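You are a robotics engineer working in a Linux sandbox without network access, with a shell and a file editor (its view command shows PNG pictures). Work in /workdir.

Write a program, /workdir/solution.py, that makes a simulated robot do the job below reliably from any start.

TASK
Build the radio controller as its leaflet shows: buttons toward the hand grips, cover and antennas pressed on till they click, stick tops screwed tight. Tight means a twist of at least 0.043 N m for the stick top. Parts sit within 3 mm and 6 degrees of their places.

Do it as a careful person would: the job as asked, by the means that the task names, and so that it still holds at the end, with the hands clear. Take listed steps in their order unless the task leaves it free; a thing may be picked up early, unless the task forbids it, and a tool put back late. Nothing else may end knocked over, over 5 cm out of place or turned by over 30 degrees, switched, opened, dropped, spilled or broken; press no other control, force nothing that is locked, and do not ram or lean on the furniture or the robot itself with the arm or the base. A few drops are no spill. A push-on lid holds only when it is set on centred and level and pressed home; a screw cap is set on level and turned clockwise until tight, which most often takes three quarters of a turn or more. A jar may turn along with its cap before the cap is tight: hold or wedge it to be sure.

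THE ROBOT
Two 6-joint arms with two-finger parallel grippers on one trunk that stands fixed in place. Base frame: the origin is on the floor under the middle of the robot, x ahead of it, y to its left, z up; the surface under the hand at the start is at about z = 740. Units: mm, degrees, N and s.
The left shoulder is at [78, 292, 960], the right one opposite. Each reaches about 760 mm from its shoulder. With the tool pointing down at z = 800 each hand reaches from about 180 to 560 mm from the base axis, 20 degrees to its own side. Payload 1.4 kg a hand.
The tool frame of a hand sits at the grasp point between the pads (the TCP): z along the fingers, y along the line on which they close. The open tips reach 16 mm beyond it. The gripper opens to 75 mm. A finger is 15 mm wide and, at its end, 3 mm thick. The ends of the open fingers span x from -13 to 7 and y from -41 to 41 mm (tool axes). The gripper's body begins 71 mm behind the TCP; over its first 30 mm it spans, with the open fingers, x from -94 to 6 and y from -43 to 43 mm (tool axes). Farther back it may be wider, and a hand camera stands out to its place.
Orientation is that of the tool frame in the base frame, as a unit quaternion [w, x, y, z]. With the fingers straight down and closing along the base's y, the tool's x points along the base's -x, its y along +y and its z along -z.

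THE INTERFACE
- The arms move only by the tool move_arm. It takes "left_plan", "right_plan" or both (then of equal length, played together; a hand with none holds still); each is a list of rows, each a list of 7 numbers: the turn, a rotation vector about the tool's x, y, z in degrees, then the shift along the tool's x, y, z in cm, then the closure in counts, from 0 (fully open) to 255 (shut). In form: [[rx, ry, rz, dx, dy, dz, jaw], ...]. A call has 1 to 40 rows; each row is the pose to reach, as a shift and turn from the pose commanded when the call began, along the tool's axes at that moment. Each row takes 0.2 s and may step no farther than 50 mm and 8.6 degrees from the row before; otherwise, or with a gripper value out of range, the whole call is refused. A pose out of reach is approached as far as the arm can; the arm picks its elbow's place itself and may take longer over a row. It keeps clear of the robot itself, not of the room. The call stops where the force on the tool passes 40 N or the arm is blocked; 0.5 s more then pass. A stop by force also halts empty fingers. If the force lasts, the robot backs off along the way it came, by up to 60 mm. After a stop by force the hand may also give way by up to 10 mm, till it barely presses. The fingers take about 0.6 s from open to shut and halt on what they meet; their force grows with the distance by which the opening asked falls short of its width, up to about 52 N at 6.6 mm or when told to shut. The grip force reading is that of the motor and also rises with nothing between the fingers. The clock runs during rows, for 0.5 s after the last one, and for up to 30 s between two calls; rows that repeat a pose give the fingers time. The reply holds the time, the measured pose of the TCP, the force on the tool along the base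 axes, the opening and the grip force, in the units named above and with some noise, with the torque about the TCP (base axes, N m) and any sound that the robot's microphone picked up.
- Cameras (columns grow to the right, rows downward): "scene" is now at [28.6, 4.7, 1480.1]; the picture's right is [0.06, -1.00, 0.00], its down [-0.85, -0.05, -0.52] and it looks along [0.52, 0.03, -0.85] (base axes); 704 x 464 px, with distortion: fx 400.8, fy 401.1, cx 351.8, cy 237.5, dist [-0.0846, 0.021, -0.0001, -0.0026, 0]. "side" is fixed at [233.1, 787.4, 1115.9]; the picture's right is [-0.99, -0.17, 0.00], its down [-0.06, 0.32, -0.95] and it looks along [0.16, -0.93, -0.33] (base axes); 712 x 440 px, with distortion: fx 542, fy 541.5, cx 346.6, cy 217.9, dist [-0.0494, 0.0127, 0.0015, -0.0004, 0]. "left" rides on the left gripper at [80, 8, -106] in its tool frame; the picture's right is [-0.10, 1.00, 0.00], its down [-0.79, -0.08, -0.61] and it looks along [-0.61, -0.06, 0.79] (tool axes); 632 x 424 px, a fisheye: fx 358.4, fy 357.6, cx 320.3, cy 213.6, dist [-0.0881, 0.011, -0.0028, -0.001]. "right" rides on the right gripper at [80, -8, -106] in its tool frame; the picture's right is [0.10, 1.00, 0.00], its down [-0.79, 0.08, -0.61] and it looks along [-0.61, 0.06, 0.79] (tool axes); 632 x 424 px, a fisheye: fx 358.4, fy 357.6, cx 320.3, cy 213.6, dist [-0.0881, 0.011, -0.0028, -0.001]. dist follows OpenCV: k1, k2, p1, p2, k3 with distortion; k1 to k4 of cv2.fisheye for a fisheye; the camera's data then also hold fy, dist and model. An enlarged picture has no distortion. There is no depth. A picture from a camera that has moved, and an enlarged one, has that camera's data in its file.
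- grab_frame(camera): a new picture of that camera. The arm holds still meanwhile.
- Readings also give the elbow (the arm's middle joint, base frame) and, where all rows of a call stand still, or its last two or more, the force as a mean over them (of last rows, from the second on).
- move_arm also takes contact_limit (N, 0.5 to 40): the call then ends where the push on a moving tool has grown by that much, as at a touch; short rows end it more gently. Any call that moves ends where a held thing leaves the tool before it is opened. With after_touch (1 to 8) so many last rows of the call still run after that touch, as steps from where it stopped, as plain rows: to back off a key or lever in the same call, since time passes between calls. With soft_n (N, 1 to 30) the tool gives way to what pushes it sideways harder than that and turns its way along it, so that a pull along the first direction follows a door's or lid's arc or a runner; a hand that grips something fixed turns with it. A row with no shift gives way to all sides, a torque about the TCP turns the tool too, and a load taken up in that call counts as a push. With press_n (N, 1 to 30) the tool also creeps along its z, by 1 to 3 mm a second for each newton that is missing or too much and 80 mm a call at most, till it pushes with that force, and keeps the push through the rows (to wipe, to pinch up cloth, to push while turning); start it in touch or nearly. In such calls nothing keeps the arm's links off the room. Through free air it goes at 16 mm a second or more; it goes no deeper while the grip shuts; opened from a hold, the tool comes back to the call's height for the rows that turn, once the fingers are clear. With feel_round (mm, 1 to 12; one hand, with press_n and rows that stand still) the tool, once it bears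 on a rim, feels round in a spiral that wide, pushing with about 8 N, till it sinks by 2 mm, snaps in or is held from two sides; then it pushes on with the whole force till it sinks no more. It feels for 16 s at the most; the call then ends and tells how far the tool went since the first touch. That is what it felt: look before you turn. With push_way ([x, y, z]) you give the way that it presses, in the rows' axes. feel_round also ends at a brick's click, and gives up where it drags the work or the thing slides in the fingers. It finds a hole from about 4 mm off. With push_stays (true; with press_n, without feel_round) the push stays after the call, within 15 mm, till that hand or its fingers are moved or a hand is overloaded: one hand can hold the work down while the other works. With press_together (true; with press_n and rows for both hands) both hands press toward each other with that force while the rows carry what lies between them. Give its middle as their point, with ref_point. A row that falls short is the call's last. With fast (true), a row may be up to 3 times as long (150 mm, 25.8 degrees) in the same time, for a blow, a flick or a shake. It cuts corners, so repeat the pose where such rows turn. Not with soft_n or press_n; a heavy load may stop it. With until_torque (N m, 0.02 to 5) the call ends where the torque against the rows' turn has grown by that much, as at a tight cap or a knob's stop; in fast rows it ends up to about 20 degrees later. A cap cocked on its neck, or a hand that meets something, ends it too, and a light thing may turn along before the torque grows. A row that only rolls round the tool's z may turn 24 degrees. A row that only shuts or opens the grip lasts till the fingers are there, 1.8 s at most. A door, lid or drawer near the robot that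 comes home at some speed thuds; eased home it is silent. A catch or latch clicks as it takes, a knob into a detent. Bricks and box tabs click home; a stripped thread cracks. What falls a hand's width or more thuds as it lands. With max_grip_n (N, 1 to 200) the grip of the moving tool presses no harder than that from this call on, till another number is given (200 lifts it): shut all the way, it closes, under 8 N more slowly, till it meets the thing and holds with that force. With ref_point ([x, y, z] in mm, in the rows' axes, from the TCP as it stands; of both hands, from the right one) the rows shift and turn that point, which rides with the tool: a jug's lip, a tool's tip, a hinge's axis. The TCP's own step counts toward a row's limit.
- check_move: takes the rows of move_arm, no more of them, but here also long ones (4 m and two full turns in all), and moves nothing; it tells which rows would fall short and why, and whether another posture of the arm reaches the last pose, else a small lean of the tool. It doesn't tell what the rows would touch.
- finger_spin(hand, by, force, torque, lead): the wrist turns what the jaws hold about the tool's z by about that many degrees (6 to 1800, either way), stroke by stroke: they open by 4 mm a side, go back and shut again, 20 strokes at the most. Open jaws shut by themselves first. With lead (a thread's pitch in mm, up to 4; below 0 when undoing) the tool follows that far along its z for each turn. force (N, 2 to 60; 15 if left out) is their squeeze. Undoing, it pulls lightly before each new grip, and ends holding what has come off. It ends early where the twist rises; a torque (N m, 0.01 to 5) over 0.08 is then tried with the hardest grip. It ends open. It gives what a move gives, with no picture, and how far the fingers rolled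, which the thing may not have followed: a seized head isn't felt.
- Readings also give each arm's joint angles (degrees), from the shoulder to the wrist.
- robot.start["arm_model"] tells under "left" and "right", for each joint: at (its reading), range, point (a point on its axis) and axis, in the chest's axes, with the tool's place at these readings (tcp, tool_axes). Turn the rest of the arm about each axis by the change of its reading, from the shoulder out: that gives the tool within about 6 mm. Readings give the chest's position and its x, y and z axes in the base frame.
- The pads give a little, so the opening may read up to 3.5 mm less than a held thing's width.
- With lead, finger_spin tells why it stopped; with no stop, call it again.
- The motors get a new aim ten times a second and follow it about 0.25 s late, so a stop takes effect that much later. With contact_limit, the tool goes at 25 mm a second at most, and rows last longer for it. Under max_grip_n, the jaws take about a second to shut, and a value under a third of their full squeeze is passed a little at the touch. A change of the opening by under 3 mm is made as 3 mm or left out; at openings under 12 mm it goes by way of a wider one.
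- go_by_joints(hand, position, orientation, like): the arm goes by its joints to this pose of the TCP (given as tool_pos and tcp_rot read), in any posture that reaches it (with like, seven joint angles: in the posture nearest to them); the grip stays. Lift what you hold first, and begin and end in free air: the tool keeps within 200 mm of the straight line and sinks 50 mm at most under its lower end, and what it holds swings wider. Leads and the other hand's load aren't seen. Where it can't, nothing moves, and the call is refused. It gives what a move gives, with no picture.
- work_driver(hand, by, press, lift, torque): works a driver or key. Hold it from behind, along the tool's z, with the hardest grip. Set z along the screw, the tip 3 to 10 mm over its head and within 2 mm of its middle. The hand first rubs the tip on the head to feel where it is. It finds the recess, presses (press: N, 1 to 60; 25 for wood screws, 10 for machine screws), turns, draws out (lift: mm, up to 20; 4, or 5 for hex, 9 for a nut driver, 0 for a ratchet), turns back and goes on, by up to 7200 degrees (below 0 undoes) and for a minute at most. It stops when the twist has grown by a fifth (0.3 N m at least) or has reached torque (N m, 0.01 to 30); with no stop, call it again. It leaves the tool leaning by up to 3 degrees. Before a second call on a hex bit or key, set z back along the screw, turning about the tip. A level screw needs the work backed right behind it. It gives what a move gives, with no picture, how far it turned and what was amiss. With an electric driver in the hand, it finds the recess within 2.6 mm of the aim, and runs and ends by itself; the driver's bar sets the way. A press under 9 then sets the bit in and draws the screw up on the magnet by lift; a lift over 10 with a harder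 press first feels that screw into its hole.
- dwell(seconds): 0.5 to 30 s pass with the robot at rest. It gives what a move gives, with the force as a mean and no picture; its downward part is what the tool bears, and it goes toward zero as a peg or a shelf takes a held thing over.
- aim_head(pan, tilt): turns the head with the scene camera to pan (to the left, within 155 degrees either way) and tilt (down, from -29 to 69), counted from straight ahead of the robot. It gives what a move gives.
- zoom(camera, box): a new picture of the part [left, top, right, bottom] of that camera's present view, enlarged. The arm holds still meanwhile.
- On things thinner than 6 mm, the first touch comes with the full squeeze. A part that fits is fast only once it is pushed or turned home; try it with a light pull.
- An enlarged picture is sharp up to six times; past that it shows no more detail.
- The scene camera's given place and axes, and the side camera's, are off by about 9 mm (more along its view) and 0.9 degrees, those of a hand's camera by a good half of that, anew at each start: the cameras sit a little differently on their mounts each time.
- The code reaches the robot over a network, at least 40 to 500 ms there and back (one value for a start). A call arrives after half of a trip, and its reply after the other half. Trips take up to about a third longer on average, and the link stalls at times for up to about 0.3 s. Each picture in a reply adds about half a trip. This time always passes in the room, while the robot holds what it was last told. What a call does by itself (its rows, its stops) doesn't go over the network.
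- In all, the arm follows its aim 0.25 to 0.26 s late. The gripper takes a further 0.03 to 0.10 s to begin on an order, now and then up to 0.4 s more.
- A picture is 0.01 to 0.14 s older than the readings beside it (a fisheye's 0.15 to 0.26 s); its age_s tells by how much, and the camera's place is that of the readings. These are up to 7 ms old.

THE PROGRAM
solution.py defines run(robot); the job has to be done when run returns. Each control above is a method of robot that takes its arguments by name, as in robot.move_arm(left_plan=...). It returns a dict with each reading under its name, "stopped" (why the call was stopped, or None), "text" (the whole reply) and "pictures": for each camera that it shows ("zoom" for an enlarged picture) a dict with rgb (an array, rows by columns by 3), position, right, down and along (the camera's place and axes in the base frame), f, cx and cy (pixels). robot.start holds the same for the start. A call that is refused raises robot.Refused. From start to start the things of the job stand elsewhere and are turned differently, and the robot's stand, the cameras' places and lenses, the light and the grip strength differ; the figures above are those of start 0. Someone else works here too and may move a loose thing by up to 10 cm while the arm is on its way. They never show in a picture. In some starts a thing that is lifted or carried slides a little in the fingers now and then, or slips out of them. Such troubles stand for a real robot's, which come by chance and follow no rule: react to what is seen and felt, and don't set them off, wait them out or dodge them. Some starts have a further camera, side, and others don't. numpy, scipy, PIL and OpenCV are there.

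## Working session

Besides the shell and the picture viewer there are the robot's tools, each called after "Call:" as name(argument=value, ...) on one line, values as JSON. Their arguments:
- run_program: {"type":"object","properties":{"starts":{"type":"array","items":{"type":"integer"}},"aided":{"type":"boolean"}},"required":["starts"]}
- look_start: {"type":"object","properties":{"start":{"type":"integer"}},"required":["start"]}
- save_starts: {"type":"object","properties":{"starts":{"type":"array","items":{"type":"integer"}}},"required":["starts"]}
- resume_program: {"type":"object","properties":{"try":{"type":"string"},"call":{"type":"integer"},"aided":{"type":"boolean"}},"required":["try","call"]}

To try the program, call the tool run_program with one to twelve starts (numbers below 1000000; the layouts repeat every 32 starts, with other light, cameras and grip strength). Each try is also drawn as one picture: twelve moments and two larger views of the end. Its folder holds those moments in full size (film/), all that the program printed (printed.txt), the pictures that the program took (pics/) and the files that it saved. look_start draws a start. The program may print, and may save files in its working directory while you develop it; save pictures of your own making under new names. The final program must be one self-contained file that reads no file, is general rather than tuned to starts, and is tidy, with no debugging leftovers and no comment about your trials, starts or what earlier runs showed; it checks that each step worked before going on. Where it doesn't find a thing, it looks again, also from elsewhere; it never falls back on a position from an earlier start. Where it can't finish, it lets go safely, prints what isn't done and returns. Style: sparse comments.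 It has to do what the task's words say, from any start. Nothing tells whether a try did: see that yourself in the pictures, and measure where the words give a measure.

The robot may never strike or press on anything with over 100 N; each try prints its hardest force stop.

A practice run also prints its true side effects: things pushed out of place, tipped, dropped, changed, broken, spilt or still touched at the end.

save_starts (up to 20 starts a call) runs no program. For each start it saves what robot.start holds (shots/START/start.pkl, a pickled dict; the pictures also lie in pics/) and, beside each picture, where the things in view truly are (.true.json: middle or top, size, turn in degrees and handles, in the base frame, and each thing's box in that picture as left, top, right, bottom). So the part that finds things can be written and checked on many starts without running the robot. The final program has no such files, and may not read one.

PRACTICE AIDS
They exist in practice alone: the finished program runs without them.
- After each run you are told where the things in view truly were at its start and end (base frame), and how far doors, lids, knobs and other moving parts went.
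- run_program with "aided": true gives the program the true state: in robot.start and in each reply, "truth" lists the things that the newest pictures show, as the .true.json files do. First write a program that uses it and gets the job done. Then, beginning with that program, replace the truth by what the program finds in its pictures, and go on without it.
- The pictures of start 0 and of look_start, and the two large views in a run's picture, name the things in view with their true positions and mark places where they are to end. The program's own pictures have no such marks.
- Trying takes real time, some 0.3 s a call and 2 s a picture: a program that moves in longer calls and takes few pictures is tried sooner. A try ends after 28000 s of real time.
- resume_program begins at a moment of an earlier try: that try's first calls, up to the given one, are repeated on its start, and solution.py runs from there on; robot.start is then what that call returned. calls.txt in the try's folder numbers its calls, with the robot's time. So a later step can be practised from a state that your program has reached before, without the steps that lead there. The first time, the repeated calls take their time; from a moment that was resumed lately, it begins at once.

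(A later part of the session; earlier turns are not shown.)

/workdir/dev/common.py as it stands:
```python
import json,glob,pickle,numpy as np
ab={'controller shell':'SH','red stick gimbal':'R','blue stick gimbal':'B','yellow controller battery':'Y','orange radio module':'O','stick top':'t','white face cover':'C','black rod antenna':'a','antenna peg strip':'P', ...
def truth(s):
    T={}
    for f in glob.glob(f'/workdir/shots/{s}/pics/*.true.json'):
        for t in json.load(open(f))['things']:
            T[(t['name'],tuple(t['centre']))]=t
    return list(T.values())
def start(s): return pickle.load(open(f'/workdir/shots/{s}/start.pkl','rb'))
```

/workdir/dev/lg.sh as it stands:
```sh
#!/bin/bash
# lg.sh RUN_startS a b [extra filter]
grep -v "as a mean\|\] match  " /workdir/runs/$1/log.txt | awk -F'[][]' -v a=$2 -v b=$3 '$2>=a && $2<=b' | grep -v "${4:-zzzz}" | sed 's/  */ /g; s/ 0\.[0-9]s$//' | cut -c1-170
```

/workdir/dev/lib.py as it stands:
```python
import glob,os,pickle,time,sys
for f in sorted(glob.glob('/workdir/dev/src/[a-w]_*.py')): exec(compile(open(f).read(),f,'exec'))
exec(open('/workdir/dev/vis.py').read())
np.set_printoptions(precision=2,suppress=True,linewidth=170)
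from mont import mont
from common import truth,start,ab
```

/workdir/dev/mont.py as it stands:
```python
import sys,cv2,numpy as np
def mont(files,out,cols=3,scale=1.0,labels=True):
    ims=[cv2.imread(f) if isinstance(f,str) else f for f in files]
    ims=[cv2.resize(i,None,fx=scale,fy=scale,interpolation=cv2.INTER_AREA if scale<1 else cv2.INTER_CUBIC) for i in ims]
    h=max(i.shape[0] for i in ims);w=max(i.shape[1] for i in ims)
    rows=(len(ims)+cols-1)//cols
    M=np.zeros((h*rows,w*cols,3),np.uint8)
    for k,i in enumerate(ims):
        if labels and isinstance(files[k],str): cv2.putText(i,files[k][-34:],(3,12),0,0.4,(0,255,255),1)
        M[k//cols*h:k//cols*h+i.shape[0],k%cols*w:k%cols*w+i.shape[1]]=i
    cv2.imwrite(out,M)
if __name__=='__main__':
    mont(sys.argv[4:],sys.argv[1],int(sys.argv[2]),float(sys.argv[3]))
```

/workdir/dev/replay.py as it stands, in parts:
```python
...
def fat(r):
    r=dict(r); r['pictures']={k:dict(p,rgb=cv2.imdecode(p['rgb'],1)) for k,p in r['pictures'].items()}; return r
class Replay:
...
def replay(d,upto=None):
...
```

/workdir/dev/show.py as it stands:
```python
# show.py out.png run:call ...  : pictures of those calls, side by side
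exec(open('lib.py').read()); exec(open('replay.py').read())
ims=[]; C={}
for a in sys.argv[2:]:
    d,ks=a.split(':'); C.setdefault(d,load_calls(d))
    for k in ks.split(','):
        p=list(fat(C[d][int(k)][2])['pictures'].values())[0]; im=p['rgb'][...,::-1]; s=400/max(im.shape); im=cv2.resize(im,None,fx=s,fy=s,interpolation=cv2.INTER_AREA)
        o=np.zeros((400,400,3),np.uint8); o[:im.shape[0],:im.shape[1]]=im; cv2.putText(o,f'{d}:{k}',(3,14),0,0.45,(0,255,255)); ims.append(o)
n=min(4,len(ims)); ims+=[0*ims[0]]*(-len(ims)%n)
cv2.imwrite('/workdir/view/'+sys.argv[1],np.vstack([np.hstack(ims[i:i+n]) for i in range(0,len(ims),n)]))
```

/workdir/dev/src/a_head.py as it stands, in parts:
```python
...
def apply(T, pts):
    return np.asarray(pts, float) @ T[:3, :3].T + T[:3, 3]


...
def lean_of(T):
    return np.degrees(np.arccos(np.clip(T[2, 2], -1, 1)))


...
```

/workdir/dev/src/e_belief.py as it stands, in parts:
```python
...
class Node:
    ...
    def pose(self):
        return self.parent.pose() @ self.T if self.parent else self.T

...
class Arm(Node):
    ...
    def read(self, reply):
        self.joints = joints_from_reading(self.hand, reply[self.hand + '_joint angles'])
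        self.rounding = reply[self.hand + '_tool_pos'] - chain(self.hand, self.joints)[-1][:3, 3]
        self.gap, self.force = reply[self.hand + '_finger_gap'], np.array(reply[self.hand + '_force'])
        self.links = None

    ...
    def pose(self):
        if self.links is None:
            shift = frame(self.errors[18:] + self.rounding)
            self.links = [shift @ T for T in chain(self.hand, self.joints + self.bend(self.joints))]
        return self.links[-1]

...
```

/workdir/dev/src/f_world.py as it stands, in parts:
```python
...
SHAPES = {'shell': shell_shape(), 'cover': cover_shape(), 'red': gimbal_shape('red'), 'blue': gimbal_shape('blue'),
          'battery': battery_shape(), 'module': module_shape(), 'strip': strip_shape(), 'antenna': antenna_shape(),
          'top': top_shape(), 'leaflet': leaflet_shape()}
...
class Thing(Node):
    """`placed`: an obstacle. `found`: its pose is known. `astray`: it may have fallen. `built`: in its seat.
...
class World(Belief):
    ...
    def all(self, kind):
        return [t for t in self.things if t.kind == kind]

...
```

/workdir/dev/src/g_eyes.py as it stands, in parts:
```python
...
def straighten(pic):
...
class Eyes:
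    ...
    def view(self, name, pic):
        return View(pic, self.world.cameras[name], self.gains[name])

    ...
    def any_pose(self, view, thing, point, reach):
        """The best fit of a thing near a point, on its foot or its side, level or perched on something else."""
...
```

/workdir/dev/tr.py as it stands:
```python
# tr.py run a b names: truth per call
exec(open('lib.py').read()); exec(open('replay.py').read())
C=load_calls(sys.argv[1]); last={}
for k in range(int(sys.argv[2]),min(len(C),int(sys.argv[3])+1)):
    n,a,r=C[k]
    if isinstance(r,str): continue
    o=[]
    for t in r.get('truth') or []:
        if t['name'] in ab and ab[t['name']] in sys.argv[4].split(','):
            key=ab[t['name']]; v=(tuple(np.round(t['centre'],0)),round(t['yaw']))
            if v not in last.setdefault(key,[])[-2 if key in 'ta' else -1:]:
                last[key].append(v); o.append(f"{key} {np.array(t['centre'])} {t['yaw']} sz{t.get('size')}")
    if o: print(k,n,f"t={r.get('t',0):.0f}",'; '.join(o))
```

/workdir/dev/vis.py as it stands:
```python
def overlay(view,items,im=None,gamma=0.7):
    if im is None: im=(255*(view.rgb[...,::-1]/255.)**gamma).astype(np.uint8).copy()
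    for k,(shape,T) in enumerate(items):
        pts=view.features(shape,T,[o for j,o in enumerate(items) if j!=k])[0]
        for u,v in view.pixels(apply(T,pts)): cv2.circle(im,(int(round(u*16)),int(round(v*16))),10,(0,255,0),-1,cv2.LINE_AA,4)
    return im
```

```bash
cd /workdir/dev; cp ../solution.py /workdir/dev/sol_020.py; grep -n "TROUBLE\|PLAN\|find_fallen" ../runs/020_start3/log.txt | cut -c1-170; python3 tr.py 020_start3 0 439 t,Y | head -50
```

```text
54:[40] PLAN take red left 0 40 0 0 0 0.1 False
65:[53] PLAN leave red True 0.8668069301381439 0.8668069301381439 [302.72  52.   744.94]
89:[72] PLAN take blue left 0 40 0 0 0 0.1 False
99:[83] PLAN leave blue True 0.8668069858934052 0.8668069858934052 [313.53 142.48 744.96]
135:[110] PLAN take battery right 16 30 0 0 0 0.3 False
146:[123] PLAN leave battery True 1.7923391252733083 1.7923391252733083 [307.95  98.39 744.96]
149:[124] TROUBLE right arm: stopped in row 8 (right hand): the held thing left the tool
164:[129] find_fallen scene battery True [473.08 -74.74 755.09] yaw 11.8 lean 90.2 0.6s
167:[129] PLAN take battery right 41 46 0 0 0 1.0 True
177:[140] PLAN leave battery False 4.203701439061669 1.6575330606764436 [320.5 -91.  740. ]
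183:[150] PLAN take battery right 0 46 0 0 0 0.1 False
193:[161] PLAN leave battery True 0.9353332805478198 0.9353332805478198 [308.12  98.52 744.96]
249:[191] PLAN take module right 8 44 0 0 0 0.2 False
261:[203] PLAN leave module True 0.4532929298213337 0.4532929298213337 [267.4  104.21 745.  ]
319:[231] PLAN take cover right 23 58 0 0 0 0.3 False
329:[242] PLAN leave cover True 2.470275940868473 2.470275940868473 [309.09  99.72 756.  ]
421:[281] find_fallen right top True [446.03   7.84 772.35] yaw -47.3 lean 129.5 1.0s
424:[281] PLAN take top left 23 15 0 0 0 0.8 True
433:[289] TROUBLE the top is not seen where it was
457:[296] find_fallen scene top True [482.37  12.78 735.7 ] yaw -0.6 lean 17.1 0.5s
461:[296] PLAN take top left 0 15 0 0 0 0.1 False
471:[308] PLAN leave top True 0.2850586682121973 0.2850586682121973 [302.58  54.09 785.51]
616:[433] TROUBLE there is no way to get hold of the top of the blue stick
621:[435] TROUBLE there is no way to get hold of the top of the blue stick
626:[437] TROUBLE there is no way to get hold of the top of the blue stick
0 start t=0 Y [561. -88. 750.] -100.0 sz[30.0, 46.0, 21.0]; t [481. -71. 749.] -149.0 sz[15.0, 15.0, 17.0]; t [510. 138. 749.] 44.0 sz[15.0, 15.0, 17.0]
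121 move_arm t=94 Y [562. -88. 751.] -100.0 sz[30.0, 46.0, 21.0]
122 move_arm t=96 Y [560. -88. 769.] -100.0 sz[30.0, 46.0, 21.0]
124 move_arm t=99 Y [475. -84. 755.] -19.0 sz[30.0, 46.0, 21.0]; t [465. -62. 747.] -120.0 sz[15.0, 15.0, 17.0]
138 move_arm t=113 Y [475. -84. 755.] -148.0 sz[30.0, 46.0, 21.0]
139 move_arm t=115 Y [475. -84. 775.] -120.0 sz[30.0, 46.0, 21.0]
140 zoom t=0 Y [475. -84. 775.] -119.0 sz[30.0, 46.0, 21.0]
141 move_arm t=121 Y [321. -93. 769.] -30.0 sz[30.0, 46.0, 21.0]
144 move_arm t=123 Y [321. -92. 754.] -29.0 sz[30.0, 46.0, 21.0]
145 move_arm t=124 Y [322. -92. 754.] -29.0 sz[30.0, 46.0, 21.0]
146 move_arm t=126 Y [322. -93. 754.] -29.0 sz[30.0, 46.0, 21.0]
147 move_arm t=127 Y [319. -91. 750.] -29.0 sz[30.0, 46.0, 21.0]
159 move_arm t=136 Y [319. -92. 751.] -30.0 sz[30.0, 46.0, 21.0]
160 move_arm t=138 Y [319. -92. 771.] -30.0 sz[30.0, 46.0, 21.0]
162 move_arm t=142 Y [307.  97. 785.] -97.0 sz[30.0, 46.0, 21.0]
165 move_arm t=144 Y [309. 101. 777.] -97.0 sz[30.0, 46.0, 21.0]
167 move_arm t=145 Y [308. 100. 769.] -97.0 sz[30.0, 46.0, 21.0]
169 move_arm t=146 Y [309.  99. 760.] -97.0 sz[30.0, 46.0, 21.0]
171 move_arm t=148 Y [309.  99. 756.] -97.0 sz[30.0, 46.0, 21.0]
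177 move_arm t=155 Y [309.  99. 755.] -97.0 sz[30.0, 46.0, 21.0]
252 move_arm t=220 Y [309.  98. 755.] -97.0 sz[30.0, 46.0, 21.0]
256 move_arm t=225 Y [309.  99. 755.] -97.0 sz[30.0, 46.0, 21.0]
257 move_arm t=227 Y [309.  99. 756.] -97.0 sz[30.0, 46.0, 21.0]
258 move_arm t=228 Y [309.  98. 755.] -97.0 sz[30.0, 46.0, 21.0]
307 move_arm t=278 t [510. 138. 768.] 44.0 sz[15.0, 15.0, 17.0]
309 move_arm t=282 t [303.  57. 817.] 59.0 sz[15.0, 15.0, 17.0]
310 move_arm t=283 t [465. -62. 747.] -120.0 sz[15.0, 15.0, 17.0]
312 move_arm t=284 t [303.  54. 808.] 59.0 sz[15.0, 15.0, 17.0]
314 move_arm t=285 t [303.  52. 802.] 59.0 sz[15.0, 15.0, 17.0]
315 zoom t=0 t [465. -62. 747.] -120.0 sz[15.0, 15.0, 17.0]
316 move_arm t=287 t [303.  53. 794.] 59.0 sz[15.0, 15.0, 17.0]
337 move_arm t=316 t [303.  53. 794.] -151.0 sz[15.0, 15.0, 17.0]
338 move_arm t=318 t [465. -62. 747.] -120.0 sz[15.0, 15.0, 17.0]; t [302.  53. 794.] -151.0 sz[15.0, 15.0, 17.0]
339 move_arm t=319 t [303.  53. 793.] -151.0 sz[15.0, 15.0, 17.0]
340 move_arm t=325 t [465. -62. 747.] -120.0 sz[15.0, 15.0, 17.0]
341 move_arm t=328 t [303.  53. 794.] -151.0 sz[15.0, 15.0, 17.0]
342 move_arm t=334 t [302.  53. 793.] -1.0 sz[15.0, 15.0, 17.0]
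343 move_arm t=336 t [465. -62. 747.] -120.0 sz[15.0, 15.0, 17.0]
344 move_arm t=338 t [303.  53. 793.] -1.0 sz[15.0, 15.0, 17.0]
348 move_arm t=353 t [303.  53. 793.] 149.0 sz[15.0, 15.0, 17.0]
349 move_arm t=355 t [465. -62. 747.] -120.0 sz[15.0, 15.0, 17.0]
350 move_arm t=356 t [303.  53. 793.] 150.0 sz[15.0, 15.0, 17.0]
353 move_arm t=372 t [303.  53. 792.] -60.0 sz[15.0, 15.0, 17.0]
354 move_arm t=374 t [465. -62. 747.] -120.0 sz[15.0, 15.0, 17.0]
359 move_arm t=391 t [303.  53. 792.] 89.0 sz[15.0, 15.0, 17.0]
363 move_arm t=403 t [303.  53. 792.] 90.0 sz[15.0, 15.0, 17.0]
364 move_arm t=410 t [465. -62. 747.] -120.0 sz[15.0, 15.0, 17.0]; t [303.  53. 791.] -120.0 sz[15.0, 15.0, 17.0]
365 move_arm t=412 t [303.  53. 791.] -121.0 sz[15.0, 15.0, 17.0]
366 move_arm t=413 t [465. -62. 747.] -120.0 sz[15.0, 15.0, 17.0]
370 move_arm t=429 t [303.  53. 791.] 29.0 sz[15.0, 15.0, 17.0]
```

```bash
cd /workdir/dev; ./lg.sh 020_start3 124 135 "route"; echo ...; ./lg.sh 020_start3 272 300 "route"; echo ...; ./lg.sh 020_start3 430 439; python3 show.py s.png 020_start3:278,279,280,281,293,294,295,296
```

```text
[124] NOTE move_arm ['stopped in row 8 (right hand): the held thing left the tool; the commanded pose is now the measured one']
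[124] TROUBLE right arm: stopped in row 8 (right hand): the held thing left the tool
[128] track antenna e0.92 c0.99 seen1.00 [507.9 -23.96 747.99] yaw -0.0 lean 0.0
[129] any_pose battery [470.08 -86.85 765. ] e0.93 c1.00 seen0.85
[129] find_fallen scene battery True [473.08 -74.74 755.09] yaw 11.8 lean 90.2
[129] scan scene missing [] leaflet 1.20
[129] plan battery 5.2 1.4s
[129] PLAN take battery right 41 46 0 0 0 1.0 True
[132] scan right missing [] leaflet 1.20
[133] track battery e0.96 c1.00 seen1.00 [473.69 -74.01 755.14] yaw 11.5 lean 90.0
[135] track battery e0.95 c1.00 seen1.00 [473.55 -73.08 755.08] yaw 11.7 lean 90.1
...
[272] track antenna e0.93 c1.00 seen1.00 [508.04 -22.69 747.98] yaw -0.0 lean 0.0
[273] identify top False [481.52 -72.25 740. ] yaw -0.0 lean 0.0
[273] scan side missing ['top'] leaflet 1.20
[277] track antenna e0.89 c0.80 seen0.88 [507.96 -22.86 747.98] yaw -0.0 lean 0.0
[278] any_pose top [481.52 -72.25 748.35] e0.75 c0.22 seen1.00
[279] any_pose top [462. -65.13 755. ] e0.30 c1.00 seen1.00
[280] any_pose top [448.82 14.44 755. ] e0.58 c1.00 seen0.69
[281] any_pose top [740.38 -27.06 755. ] none
[281] find_fallen right top True [446.03 7.84 772.35] yaw -47.3 lean 129.5 1.0s
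[281] scan right missing [] leaflet 1.20 1.1s
[281] plan top 5.3 6.9s
[281] PLAN take top left 23 15 0 0 0 0.8 True
[286] scan left missing [] leaflet 1.20
[287] track top e0.67 c1.00 seen0.38 [468.14 13.21 760.56] yaw -64.2 lean 134.7
[289] track top none [468.14 13.21 760.56] yaw -64.2 lean 134.7
[289] TROUBLE the top is not seen where it was
[293] any_pose top [462.85 10.52 754.69] e0.63 c0.92 seen0.73
[294] any_pose top [463.53 -61.74 755. ] none
[295] any_pose top [668.62 -25.11 755. ] none
[296] any_pose top [ 645.81 -141.97 755. ] none
[296] find_fallen scene top True [482.37 12.78 735.7 ] yaw -0.6 lean 17.1
[296] scan scene missing [] leaflet 1.20
[296] plan top inf 5.2s
[296] plan top 0.4 1.0s
[296] PLAN take top left 0 15 0 0 0 0.1 False
[300] scan left missing [] leaflet 1.20
...
[431] track cover e0.96 c1.00 seen1.22 [308.19 98.91 756.27] yaw 83.5 lean 0.1
[431] track shell e0.83 c1.00 seen0.63 [308.37 98.69 740.12] yaw 83.2 lean 0.1
[431] track module e0.91 c1.00 seen0.75 [265.71 103.55 744.95] yaw 83.3 lean 0.4
[431] track top e0.69 c1.00 seen1.00 [302.63 52.89 781.12] yaw 60.0 lean 0.1
[431] track blue e0.72 c1.00 seen0.28 [313.65 144.1 744.85] yaw -6.8 lean 0.1
[431] track red none [302.84 52.8 744.95] yaw -96.6 lean 0.1
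[431] RESULT top [-0.13 0.29 -4.24 -0.13 0.1 -0. ] True True True
[432] scan scene missing [] leaflet 1.20
[432] plan top inf 4.8s
[432] plan top inf 3.7s
[433] scan scene missing [] leaflet 1.20
[433] TROUBLE there is no way to get hold of the top of the blue stick
[434] scan scene missing [] leaflet 1.20
[434] plan top inf 4.8s
[434] plan top inf 3.8s
[435] scan scene missing [] leaflet 1.20
[435] TROUBLE there is no way to get hold of the top of the blue stick
[436] scan scene missing [] leaflet 1.20
[436] plan top inf 4.8s
[436] plan top inf 3.8s
[437] scan scene missing [] leaflet 1.20
[437] TROUBLE there is no way to get hold of the top of the blue stick
[437] route left to [272.5 356.94 970. ] n34 top 970
```

View /workdir/view/s.png

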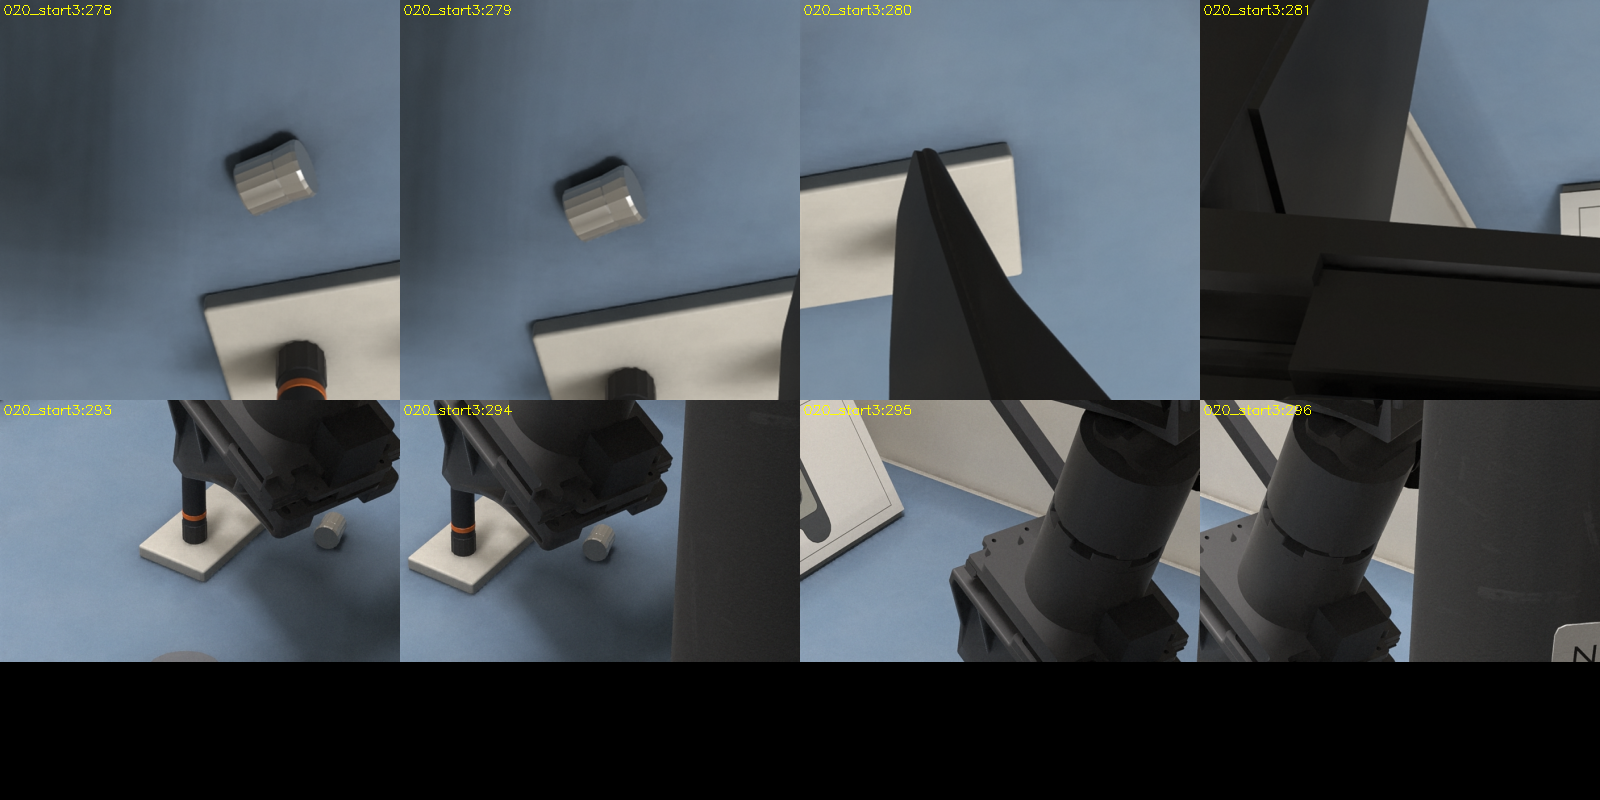

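```bash
cd /workdir/dev; cat src/b_shapes.py | sed -n 24,140p; sed -n 1,85p src/c_models.py; grep -n "def top_shape" -A14 src/c_models.py; cat vis.py
```

```text
def along(a, b, pitch):
    n = max(1, int(round(norm(b - a) / pitch)))
    return a + (b - a) * ((np.arange(n) + 0.5) / n)[:, None]


def wall_normals(low, high):
    return unit(np.cross(np.roll(low + high, -1, 0) - low - high, high - low))


def convex(low, z0, high, z1):
    low, high = at_height(low, z0), at_height(high, z1)
    n = wall_normals(low, high)
    return np.vstack([np.c_[n, (n * low).sum(1)], [0, 0, 1, z1], [0, 0, -1, -z0]])


def ray_spans(planes, eye, pts):
    """Where the rays from eye to pts enter and leave a convex body, as shares of their length."""
    room, rate = planes[:, 3] - planes[:, :3] @ eye, (pts - eye) @ planes[:, :3].T
    t = room / np.where(np.abs(rate) < 1e-9, 1e-9, rate)
    return np.where(rate < -1e-9, t, 0).max(1, initial=0), np.where(rate >= -1e-9, t, 1).min(1, initial=1)


class Shape:
    """Edge points, coloured spots and convex bodies of a thing, with its foot at z = 0."""

    def __init__(self, size, period, pitch):
        self.size, self.period, self.pitch = np.array(size, float), period, pitch
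        self.radius = norm(self.size) / 2
        self.middle = np.array([0, 0, size[2] / 2])
        self.lying = frame((0, size[2] / 2, size[1] / 2), turn((90, 0, 0)))
        self.edges = np.zeros((0, 14))
        self.spots, self.solids, self.voids = {}, [], []

    def edge(self, a, b, n1, n2, inner=1.0, outer=1.0):
        """`outer` weighs the edge where it is an outline, `inner` where both its faces show."""
        pts = along(np.array(a, float), np.array(b, float), self.pitch)
        share = min(1.0, norm(np.subtract(b, a)) / self.pitch)
        rest = np.r_[unit(np.subtract(b, a)), n1, n2, inner * share, outer * share]
        self.edges = np.vstack([self.edges, np.c_[pts, np.tile(rest, (len(pts), 1))]])

    def mark(self, outline, z, weight=1.0):
        ring = at_height(outline, z)
        for a, b in zip(ring, np.roll(ring, -1, 0)):
            self.edge(a, b, UP, UP, weight)

    def loft(self, levels, corners=0.0, sides=1.0):
        """Levels run upward, each as (outline, z, inner weight, outer weight)."""
        rings = [at_height(level[0], level[1]) for level in levels]
        up = np.tile(UP, (len(rings[0]), 1))
        faces = [-up] + [wall_normals(a, b) for a, b in zip(rings, rings[1:])] + [up]
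        for k, ring in enumerate(rings):
            for i, point in enumerate(ring):
                self.edge(point, ring[(i + 1) % len(ring)], faces[k][i], faces[k + 1][i], *levels[k][2:])
                if k:
                    self.edge(rings[k - 1][i], point, faces[k][i - 1], faces[k][i], corners, sides)

    def solid(self, outline, z0, z1, top=None):
        self.solids.append(convex(outline, z0, outline if top is None else top, z1) - [0, 0, 0, 0.15])

    def void(self, outline, z0, z1):
        self.voids.append(convex(outline, z0, outline, z1) + [0, 0, 0, 0.15])

    def paint(self, colour, outline, z, wall=False):
        pts = at_height(np.array(outline, float), z)
        normals = np.tile(UP, (len(pts), 1))
        if wall:
            normals = np.repeat(wall_normals(pts, pts + UP), 3, 0)
            step = np.roll(pts, -1, 0) - pts
            pts = (pts[:, None] + step[:, None] * np.array([0.15, 0.5, 0.85])[:, None]).reshape(-1, 3)
        self.spots[colour] = np.vstack([self.spots.get(colour, np.zeros((0, 6))), np.c_[pts, normals]])

    def distance(self, pts):
        return np.min([(pts @ body[:, :3].T - body[:, 3]).max(1) for body in self.solids], 0)

    def box_distance(self, pts):
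        return (np.abs(pts - self.middle) - self.size / 2).max(1)

    def skin(self):
        """Points all over the thing's bounding box."""
        pts = np.array(list(itertools.product(*(np.linspace(-d, d, 2 + int(d / 6)) for d in self.size / 2)))) + self.middle
        return pts[self.box_distance(pts) > -1]

    def heights(self, T):
        return apply(T, self.edges[:, :3])[:, 2]

    def hides(self, eye, pts):
        gaps = [ray_spans(v, eye, pts) for v in self.voids]
        depth = np.zeros(len(pts))
        for body in self.solids:
            t0, t1 = ray_spans(body, eye, pts)
            depth += np.maximum(t1 - t0, 0) - sum(np.maximum(np.minimum(t1, b) - np.maximum(t0, a), 0) for a, b in gaps)
        return depth * norm(pts - eye) > 0.1

    def outline(self, eye):
        """Edge points, tangents and weights that show from eye."""
        e = self.edges
        sight = unit(eye - e[:, :3])
        first, second = (sight * e[:, 6:9]).sum(1) > 0, (sight * e[:, 9:12]).sum(1) > 0
        weight = np.where(first & second, e[:, 12], np.where(first | second, e[:, 13], 0))
        keep = np.flatnonzero(weight > 0)
        keep = keep[~self.hides(eye, e[keep, :3])]
        return e[keep, :3], e[keep, 3:6], weight[keep]

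    def spots_from(self, eye):
        out = {}
        for colour, s in self.spots.items():
            pts = s[(unit(eye - s[:, :3]) * s[:, 3:]).sum(1) > 0.2, :3]
            out[colour] = pts[~self.hides(eye, pts)]
        return out


DECK, FLOOR = 15.9, 4.9
SHOULDER, STEM_TIP, THREAD, PITCH = 36.2, 45.0, 4.2, 0.7
POCKETS = {'red': (-46, 0), 'blue': (46, 0), 'battery': (0, 0), 'module': (0, 43)}
PEGS = ((-54, 43), (54, 43))
# Hue, its sure and its farthest deviation, its least and its sure saturation.
HUES = {'red': (358, 11, 18, 0.22, 0.5), 'orange': (20, 10, 17, 0.3, 0.6), 'yellow': (46, 10, 17, 0.26, 0.55),
        'blue': (219, 14, 22, 0.36, 0.58), 'teal': (198, 10, 17, 0.3, 0.5)}


def grid(*axes):
    return list(itertools.product(*axes))


def shell_shape():
    s = Shape((160, 124, 25), 360, 2.0)
    half = np.vstack([arc(33, -42.8, 7, 90, 0), arc(58.3, -43.6, 18.3, 180, 270),
                      arc(61.7, -43.6, 18.3, 270, 360), arc(63.5, 39.5, 16.5, 0, 90)])
    rim = np.vstack([half, half[::-1] * [-1, 1]])
    s.mark(rim, DECK)
    s.loft([(rim, 0, 0, 0.3), (rim, FLOOR, 0.3, 0), (rim, DECK, 0, 0)], sides=0.3)
    s.paint('any', grid((-72, 72), (-45, -15, 15, 40)) + grid((-55, -36, 36, 55), (-31, 50)), DECK)
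    s.solid(oblong(160, 91.8, 16.5, 0, 10.1), 0, DECK)
    for x, y in PEGS:
        s.solid(oblong(40, 56, 18.3, np.sign(x) * 60, -33.9), 0, DECK)
        s.loft([(circle(3, x, y, 24), DECK, 1, 1), (circle(3, x, y, 24), 22.3, 0, 1), (circle(2.1, x, y, 24), 24.7, 0, 1)])
        s.solid(circle(3, x, y, 8), DECK, 24)
    for name, size in (('red', (40.5, 40.5)), ('blue', (40.5, 40.5)), ('battery', (30.5, 46.5)), ('module', (44.4, 14.4))):
        mouth = oblong(*size, 0, *POCKETS[name])
        s.mark(mouth, DECK)
        s.void(mouth, FLOOR, DECK + 1)
        if name in HUES:
            s.mark(mouth, FLOOR)
            s.paint(name, np.vstack([circle(16, *POCKETS[name], 12), circle(8, *POCKETS[name], 6)]), FLOOR)
    return s


def block_shape(size, height, corner, colour, period, foot=1.2):
    s = Shape(size, period, 1.5)
    w, h = size[:2]
    rim = oblong(w, h, corner)
    s.loft([(oblong(w - 2 * foot, h - 2 * foot, corner - foot), 0, 0, 1), (rim, foot, 0, 1), (rim, height, 0.5, 1)])
    s.solid(rim[np.arange(28) % 7 % 3 == 0], foot, height)
    if height > 10:
        s.paint(colour, oblong(w, h), 0.25 * height, wall=True)
        s.paint(colour, oblong(w, h), 0.75 * height, wall=True)
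    return s


def lathe(s, profile):
    """Profile rows: radius, z, inner weight, outer weight."""
    s.loft([(circle(r, n=32 if r > 2 else 16), *rest) for r, *rest in profile])
    for (r0, z0, *_), (r1, z1, *_) in zip(profile, profile[1:]):
        if z1 - z0 > 1:
            s.solid(circle(r0, n=16), z0 - 0.15, z1 + 0.15, circle(r1, n=16))


def gimbal_shape(colour):
    s = block_shape((40, 40, 45), 21.95, 3.3, colour, 90)
    for x, y in oblong(32, 32):
        s.mark(circle(1.74, x, y, 16), 22.4)
    lathe(s, [(14.3, 22, 1, 1), (14.3, 25.3, 0, 1), (11, 29.2, 0, 1), (4, 31.3, 0.5, 1), (4, 36.2, 0.5, 1)])
    lathe(s, [(2, 36.2, 0, 0), (2, 42.8, 0, 1), (1, 45, 0, 1)])
    s.paint(colour, circle(17.5, n=12), 22)
    return s


def battery_shape():
    s = block_shape((46, 30, 21), 20.6, 2.1, 'yellow', 180)
    s.paint('yellow', grid((-19, -7, 7, 19), (-12, 12)), 20.6)
    return s


def module_shape():
    s = block_shape((44, 14, 26), 25.7, 2.1, 'orange', 180)
    s.paint('orange', grid((-19, 19), (-4, 0, 4)), 25.7)
    for x in range(-15, 16, 5):
        s.mark(oblong(1.65, 9, 0, x), 26.2, 0.5)
    return s


def cover_shape():
    s = Shape((148, 58, 14.5), 360, 2.0)
    rim = oblong(148, 58, 8)
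98:def top_shape():
99-    s = Shape((15, 15, 16.7), 0, 1.0)
100-    lathe(s, [(7.03, 0, 0, 1), (7.03, 10.5, 0.3, 1), (6.9, 10.8, 0, 0), (7.47, 15.55, 0.3, 1), (7.08, 16.6, 1, 1)])
101-    s.paint('any', circle(4, n=6), 16.7)
102-    return s
103-
104-
105-def antenna_shape():
106-    s = Shape((14, 14, 84), 0, 1.5)
107-    lathe(s, [(6.9, 0, 0, 1), (6.9, 11.7, 0, 1), (6.45, 12, 0, 0), (6.45, 39, 0, 1), (4.45, 81.9, 0, 1), (3, 84, 0, 1)])
108-    s.loft([(circle(6.6), 16.1, 1, 1), (circle(6.6), 19.3, 1, 1)])
109-    for z in (6, 28, 45, 65):
110-        s.paint('black', circle(7.6 - max(z - 30, 0) * 0.05, n=6), z, wall=True)
111-    s.paint('orange', circle(7, n=8), 17.7, wall=True)
112-    return s
def overlay(view,items,im=None,gamma=0.7):
    if im is None: im=(255*(view.rgb[...,::-1]/255.)**gamma).astype(np.uint8).copy()
    for k,(shape,T) in enumerate(items):
        pts=view.features(shape,T,[o for j,o in enumerate(items) if j!=k])[0]
        for u,v in view.pixels(apply(T,pts)): cv2.circle(im,(int(round(u*16)),int(round(v*16))),10,(0,255,0),-1,cv2.LINE_AA,4)
    return im
```

```bash
cd /workdir/dev; cat >> replay.py <<'E'
def modern(d,upto):
    """replayed job whose objects use the current source"""
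    import io
    with contextlib.redirect_stdout(io.StringIO()): j=replay(d,upto)
    w=j.world
    for o in [j,w,j.eyes,j.motion,w.room]+w.nodes+j.steps: o.__class__=globals()[type(o).__name__]
    for t in w.things+[w.leaflet]:
        t.shape=SHAPES[t.kind]
        for k,v in vars(Thing(t.kind,w.room)).items(): vars(t).setdefault(k,v)
    j.calls=j.eyes.robot._r.calls
    return j
def view_of(j,k):
    n,a,r=j.calls[k]; p=list(fat(r)['pictures'].values())[0]
    return j.eyes.view(a['camera'],p if n=='zoom' else straighten(p))
E
cat > t42.py <<'E'
exec(open('lib.py').read()); exec(open('replay.py').read())
j=modern('020_start3',277); w=j.world; e=j.eyes; top=[t for t in w.all('top') if not t.found][0]; ims=[]
m0=Eyes.match
def match(s,v,t,st,*a):
    f=m0(s,v,t,st,*a)
    if f: P=v.camera.pose()@f.T; print('  ',len(st),f'e{f.edges:.2f} c{f.colour:.2f}',apply(P,t.shape.middle),round(lean_of(P))); len(st)==1 and ims.append(cv2.resize(overlay(v,[(t.shape,f.T)]),(400,400)))
    return f
Eyes.match=match
for k,p,reach in ((278,(481.5,-72.2,748.3),30),(279,(462,-65,755),14)):
    print(k); e.any_pose(view_of(j,k),top,np.array(p),reach)
ims+=[0*ims[0]]*(-len(ims)%4); cv2.imwrite('/workdir/view/s.png',np.vstack([np.hstack(ims[i:i+4]) for i in range(0,len(ims),4)]))
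E
python3 t42.py
```

```text
278
   27 e0.31 c1.00 [470.18 -60.02 739.35] 30
   1 e0.32 c1.00 [472.22 -58.58 735.12] 30
   27 e0.75 c0.22 [464.29 -62.41 748.11] 88
   1 e0.75 c0.22 [464.34 -62.37 748.  ] 88
   27 e0.36 c1.00 [452.01 -70.15 782.94] 109
   1 e0.36 c1.00 [451.39 -70.48 784.06] 109
   27 e0.34 c1.00 [495.66 -49.97 773.51] 102
   1 e0.34 c1.00 [498.27 -48.41 769.84] 98
279
   1 e0.29 c1.00 [447.62 -77.33 777.82] 17
   1 e0.29 c1.00 [445.78 -78.88 781.82] 19
   1 e0.27 c0.81 [459.2  -66.3  767.66] 90
   1 e0.31 c0.80 [452.1  -70.21 781.19] 91
   1 e0.24 c0.87 [456.55 -67.23 771.84] 92
   1 e0.32 c0.80 [452.38 -69.95 780.48] 91
   1 e0.37 c1.00 [469.11 -63.36 745.14] 77
   1 e0.37 c1.00 [469.17 -63.32 745.02] 77
```

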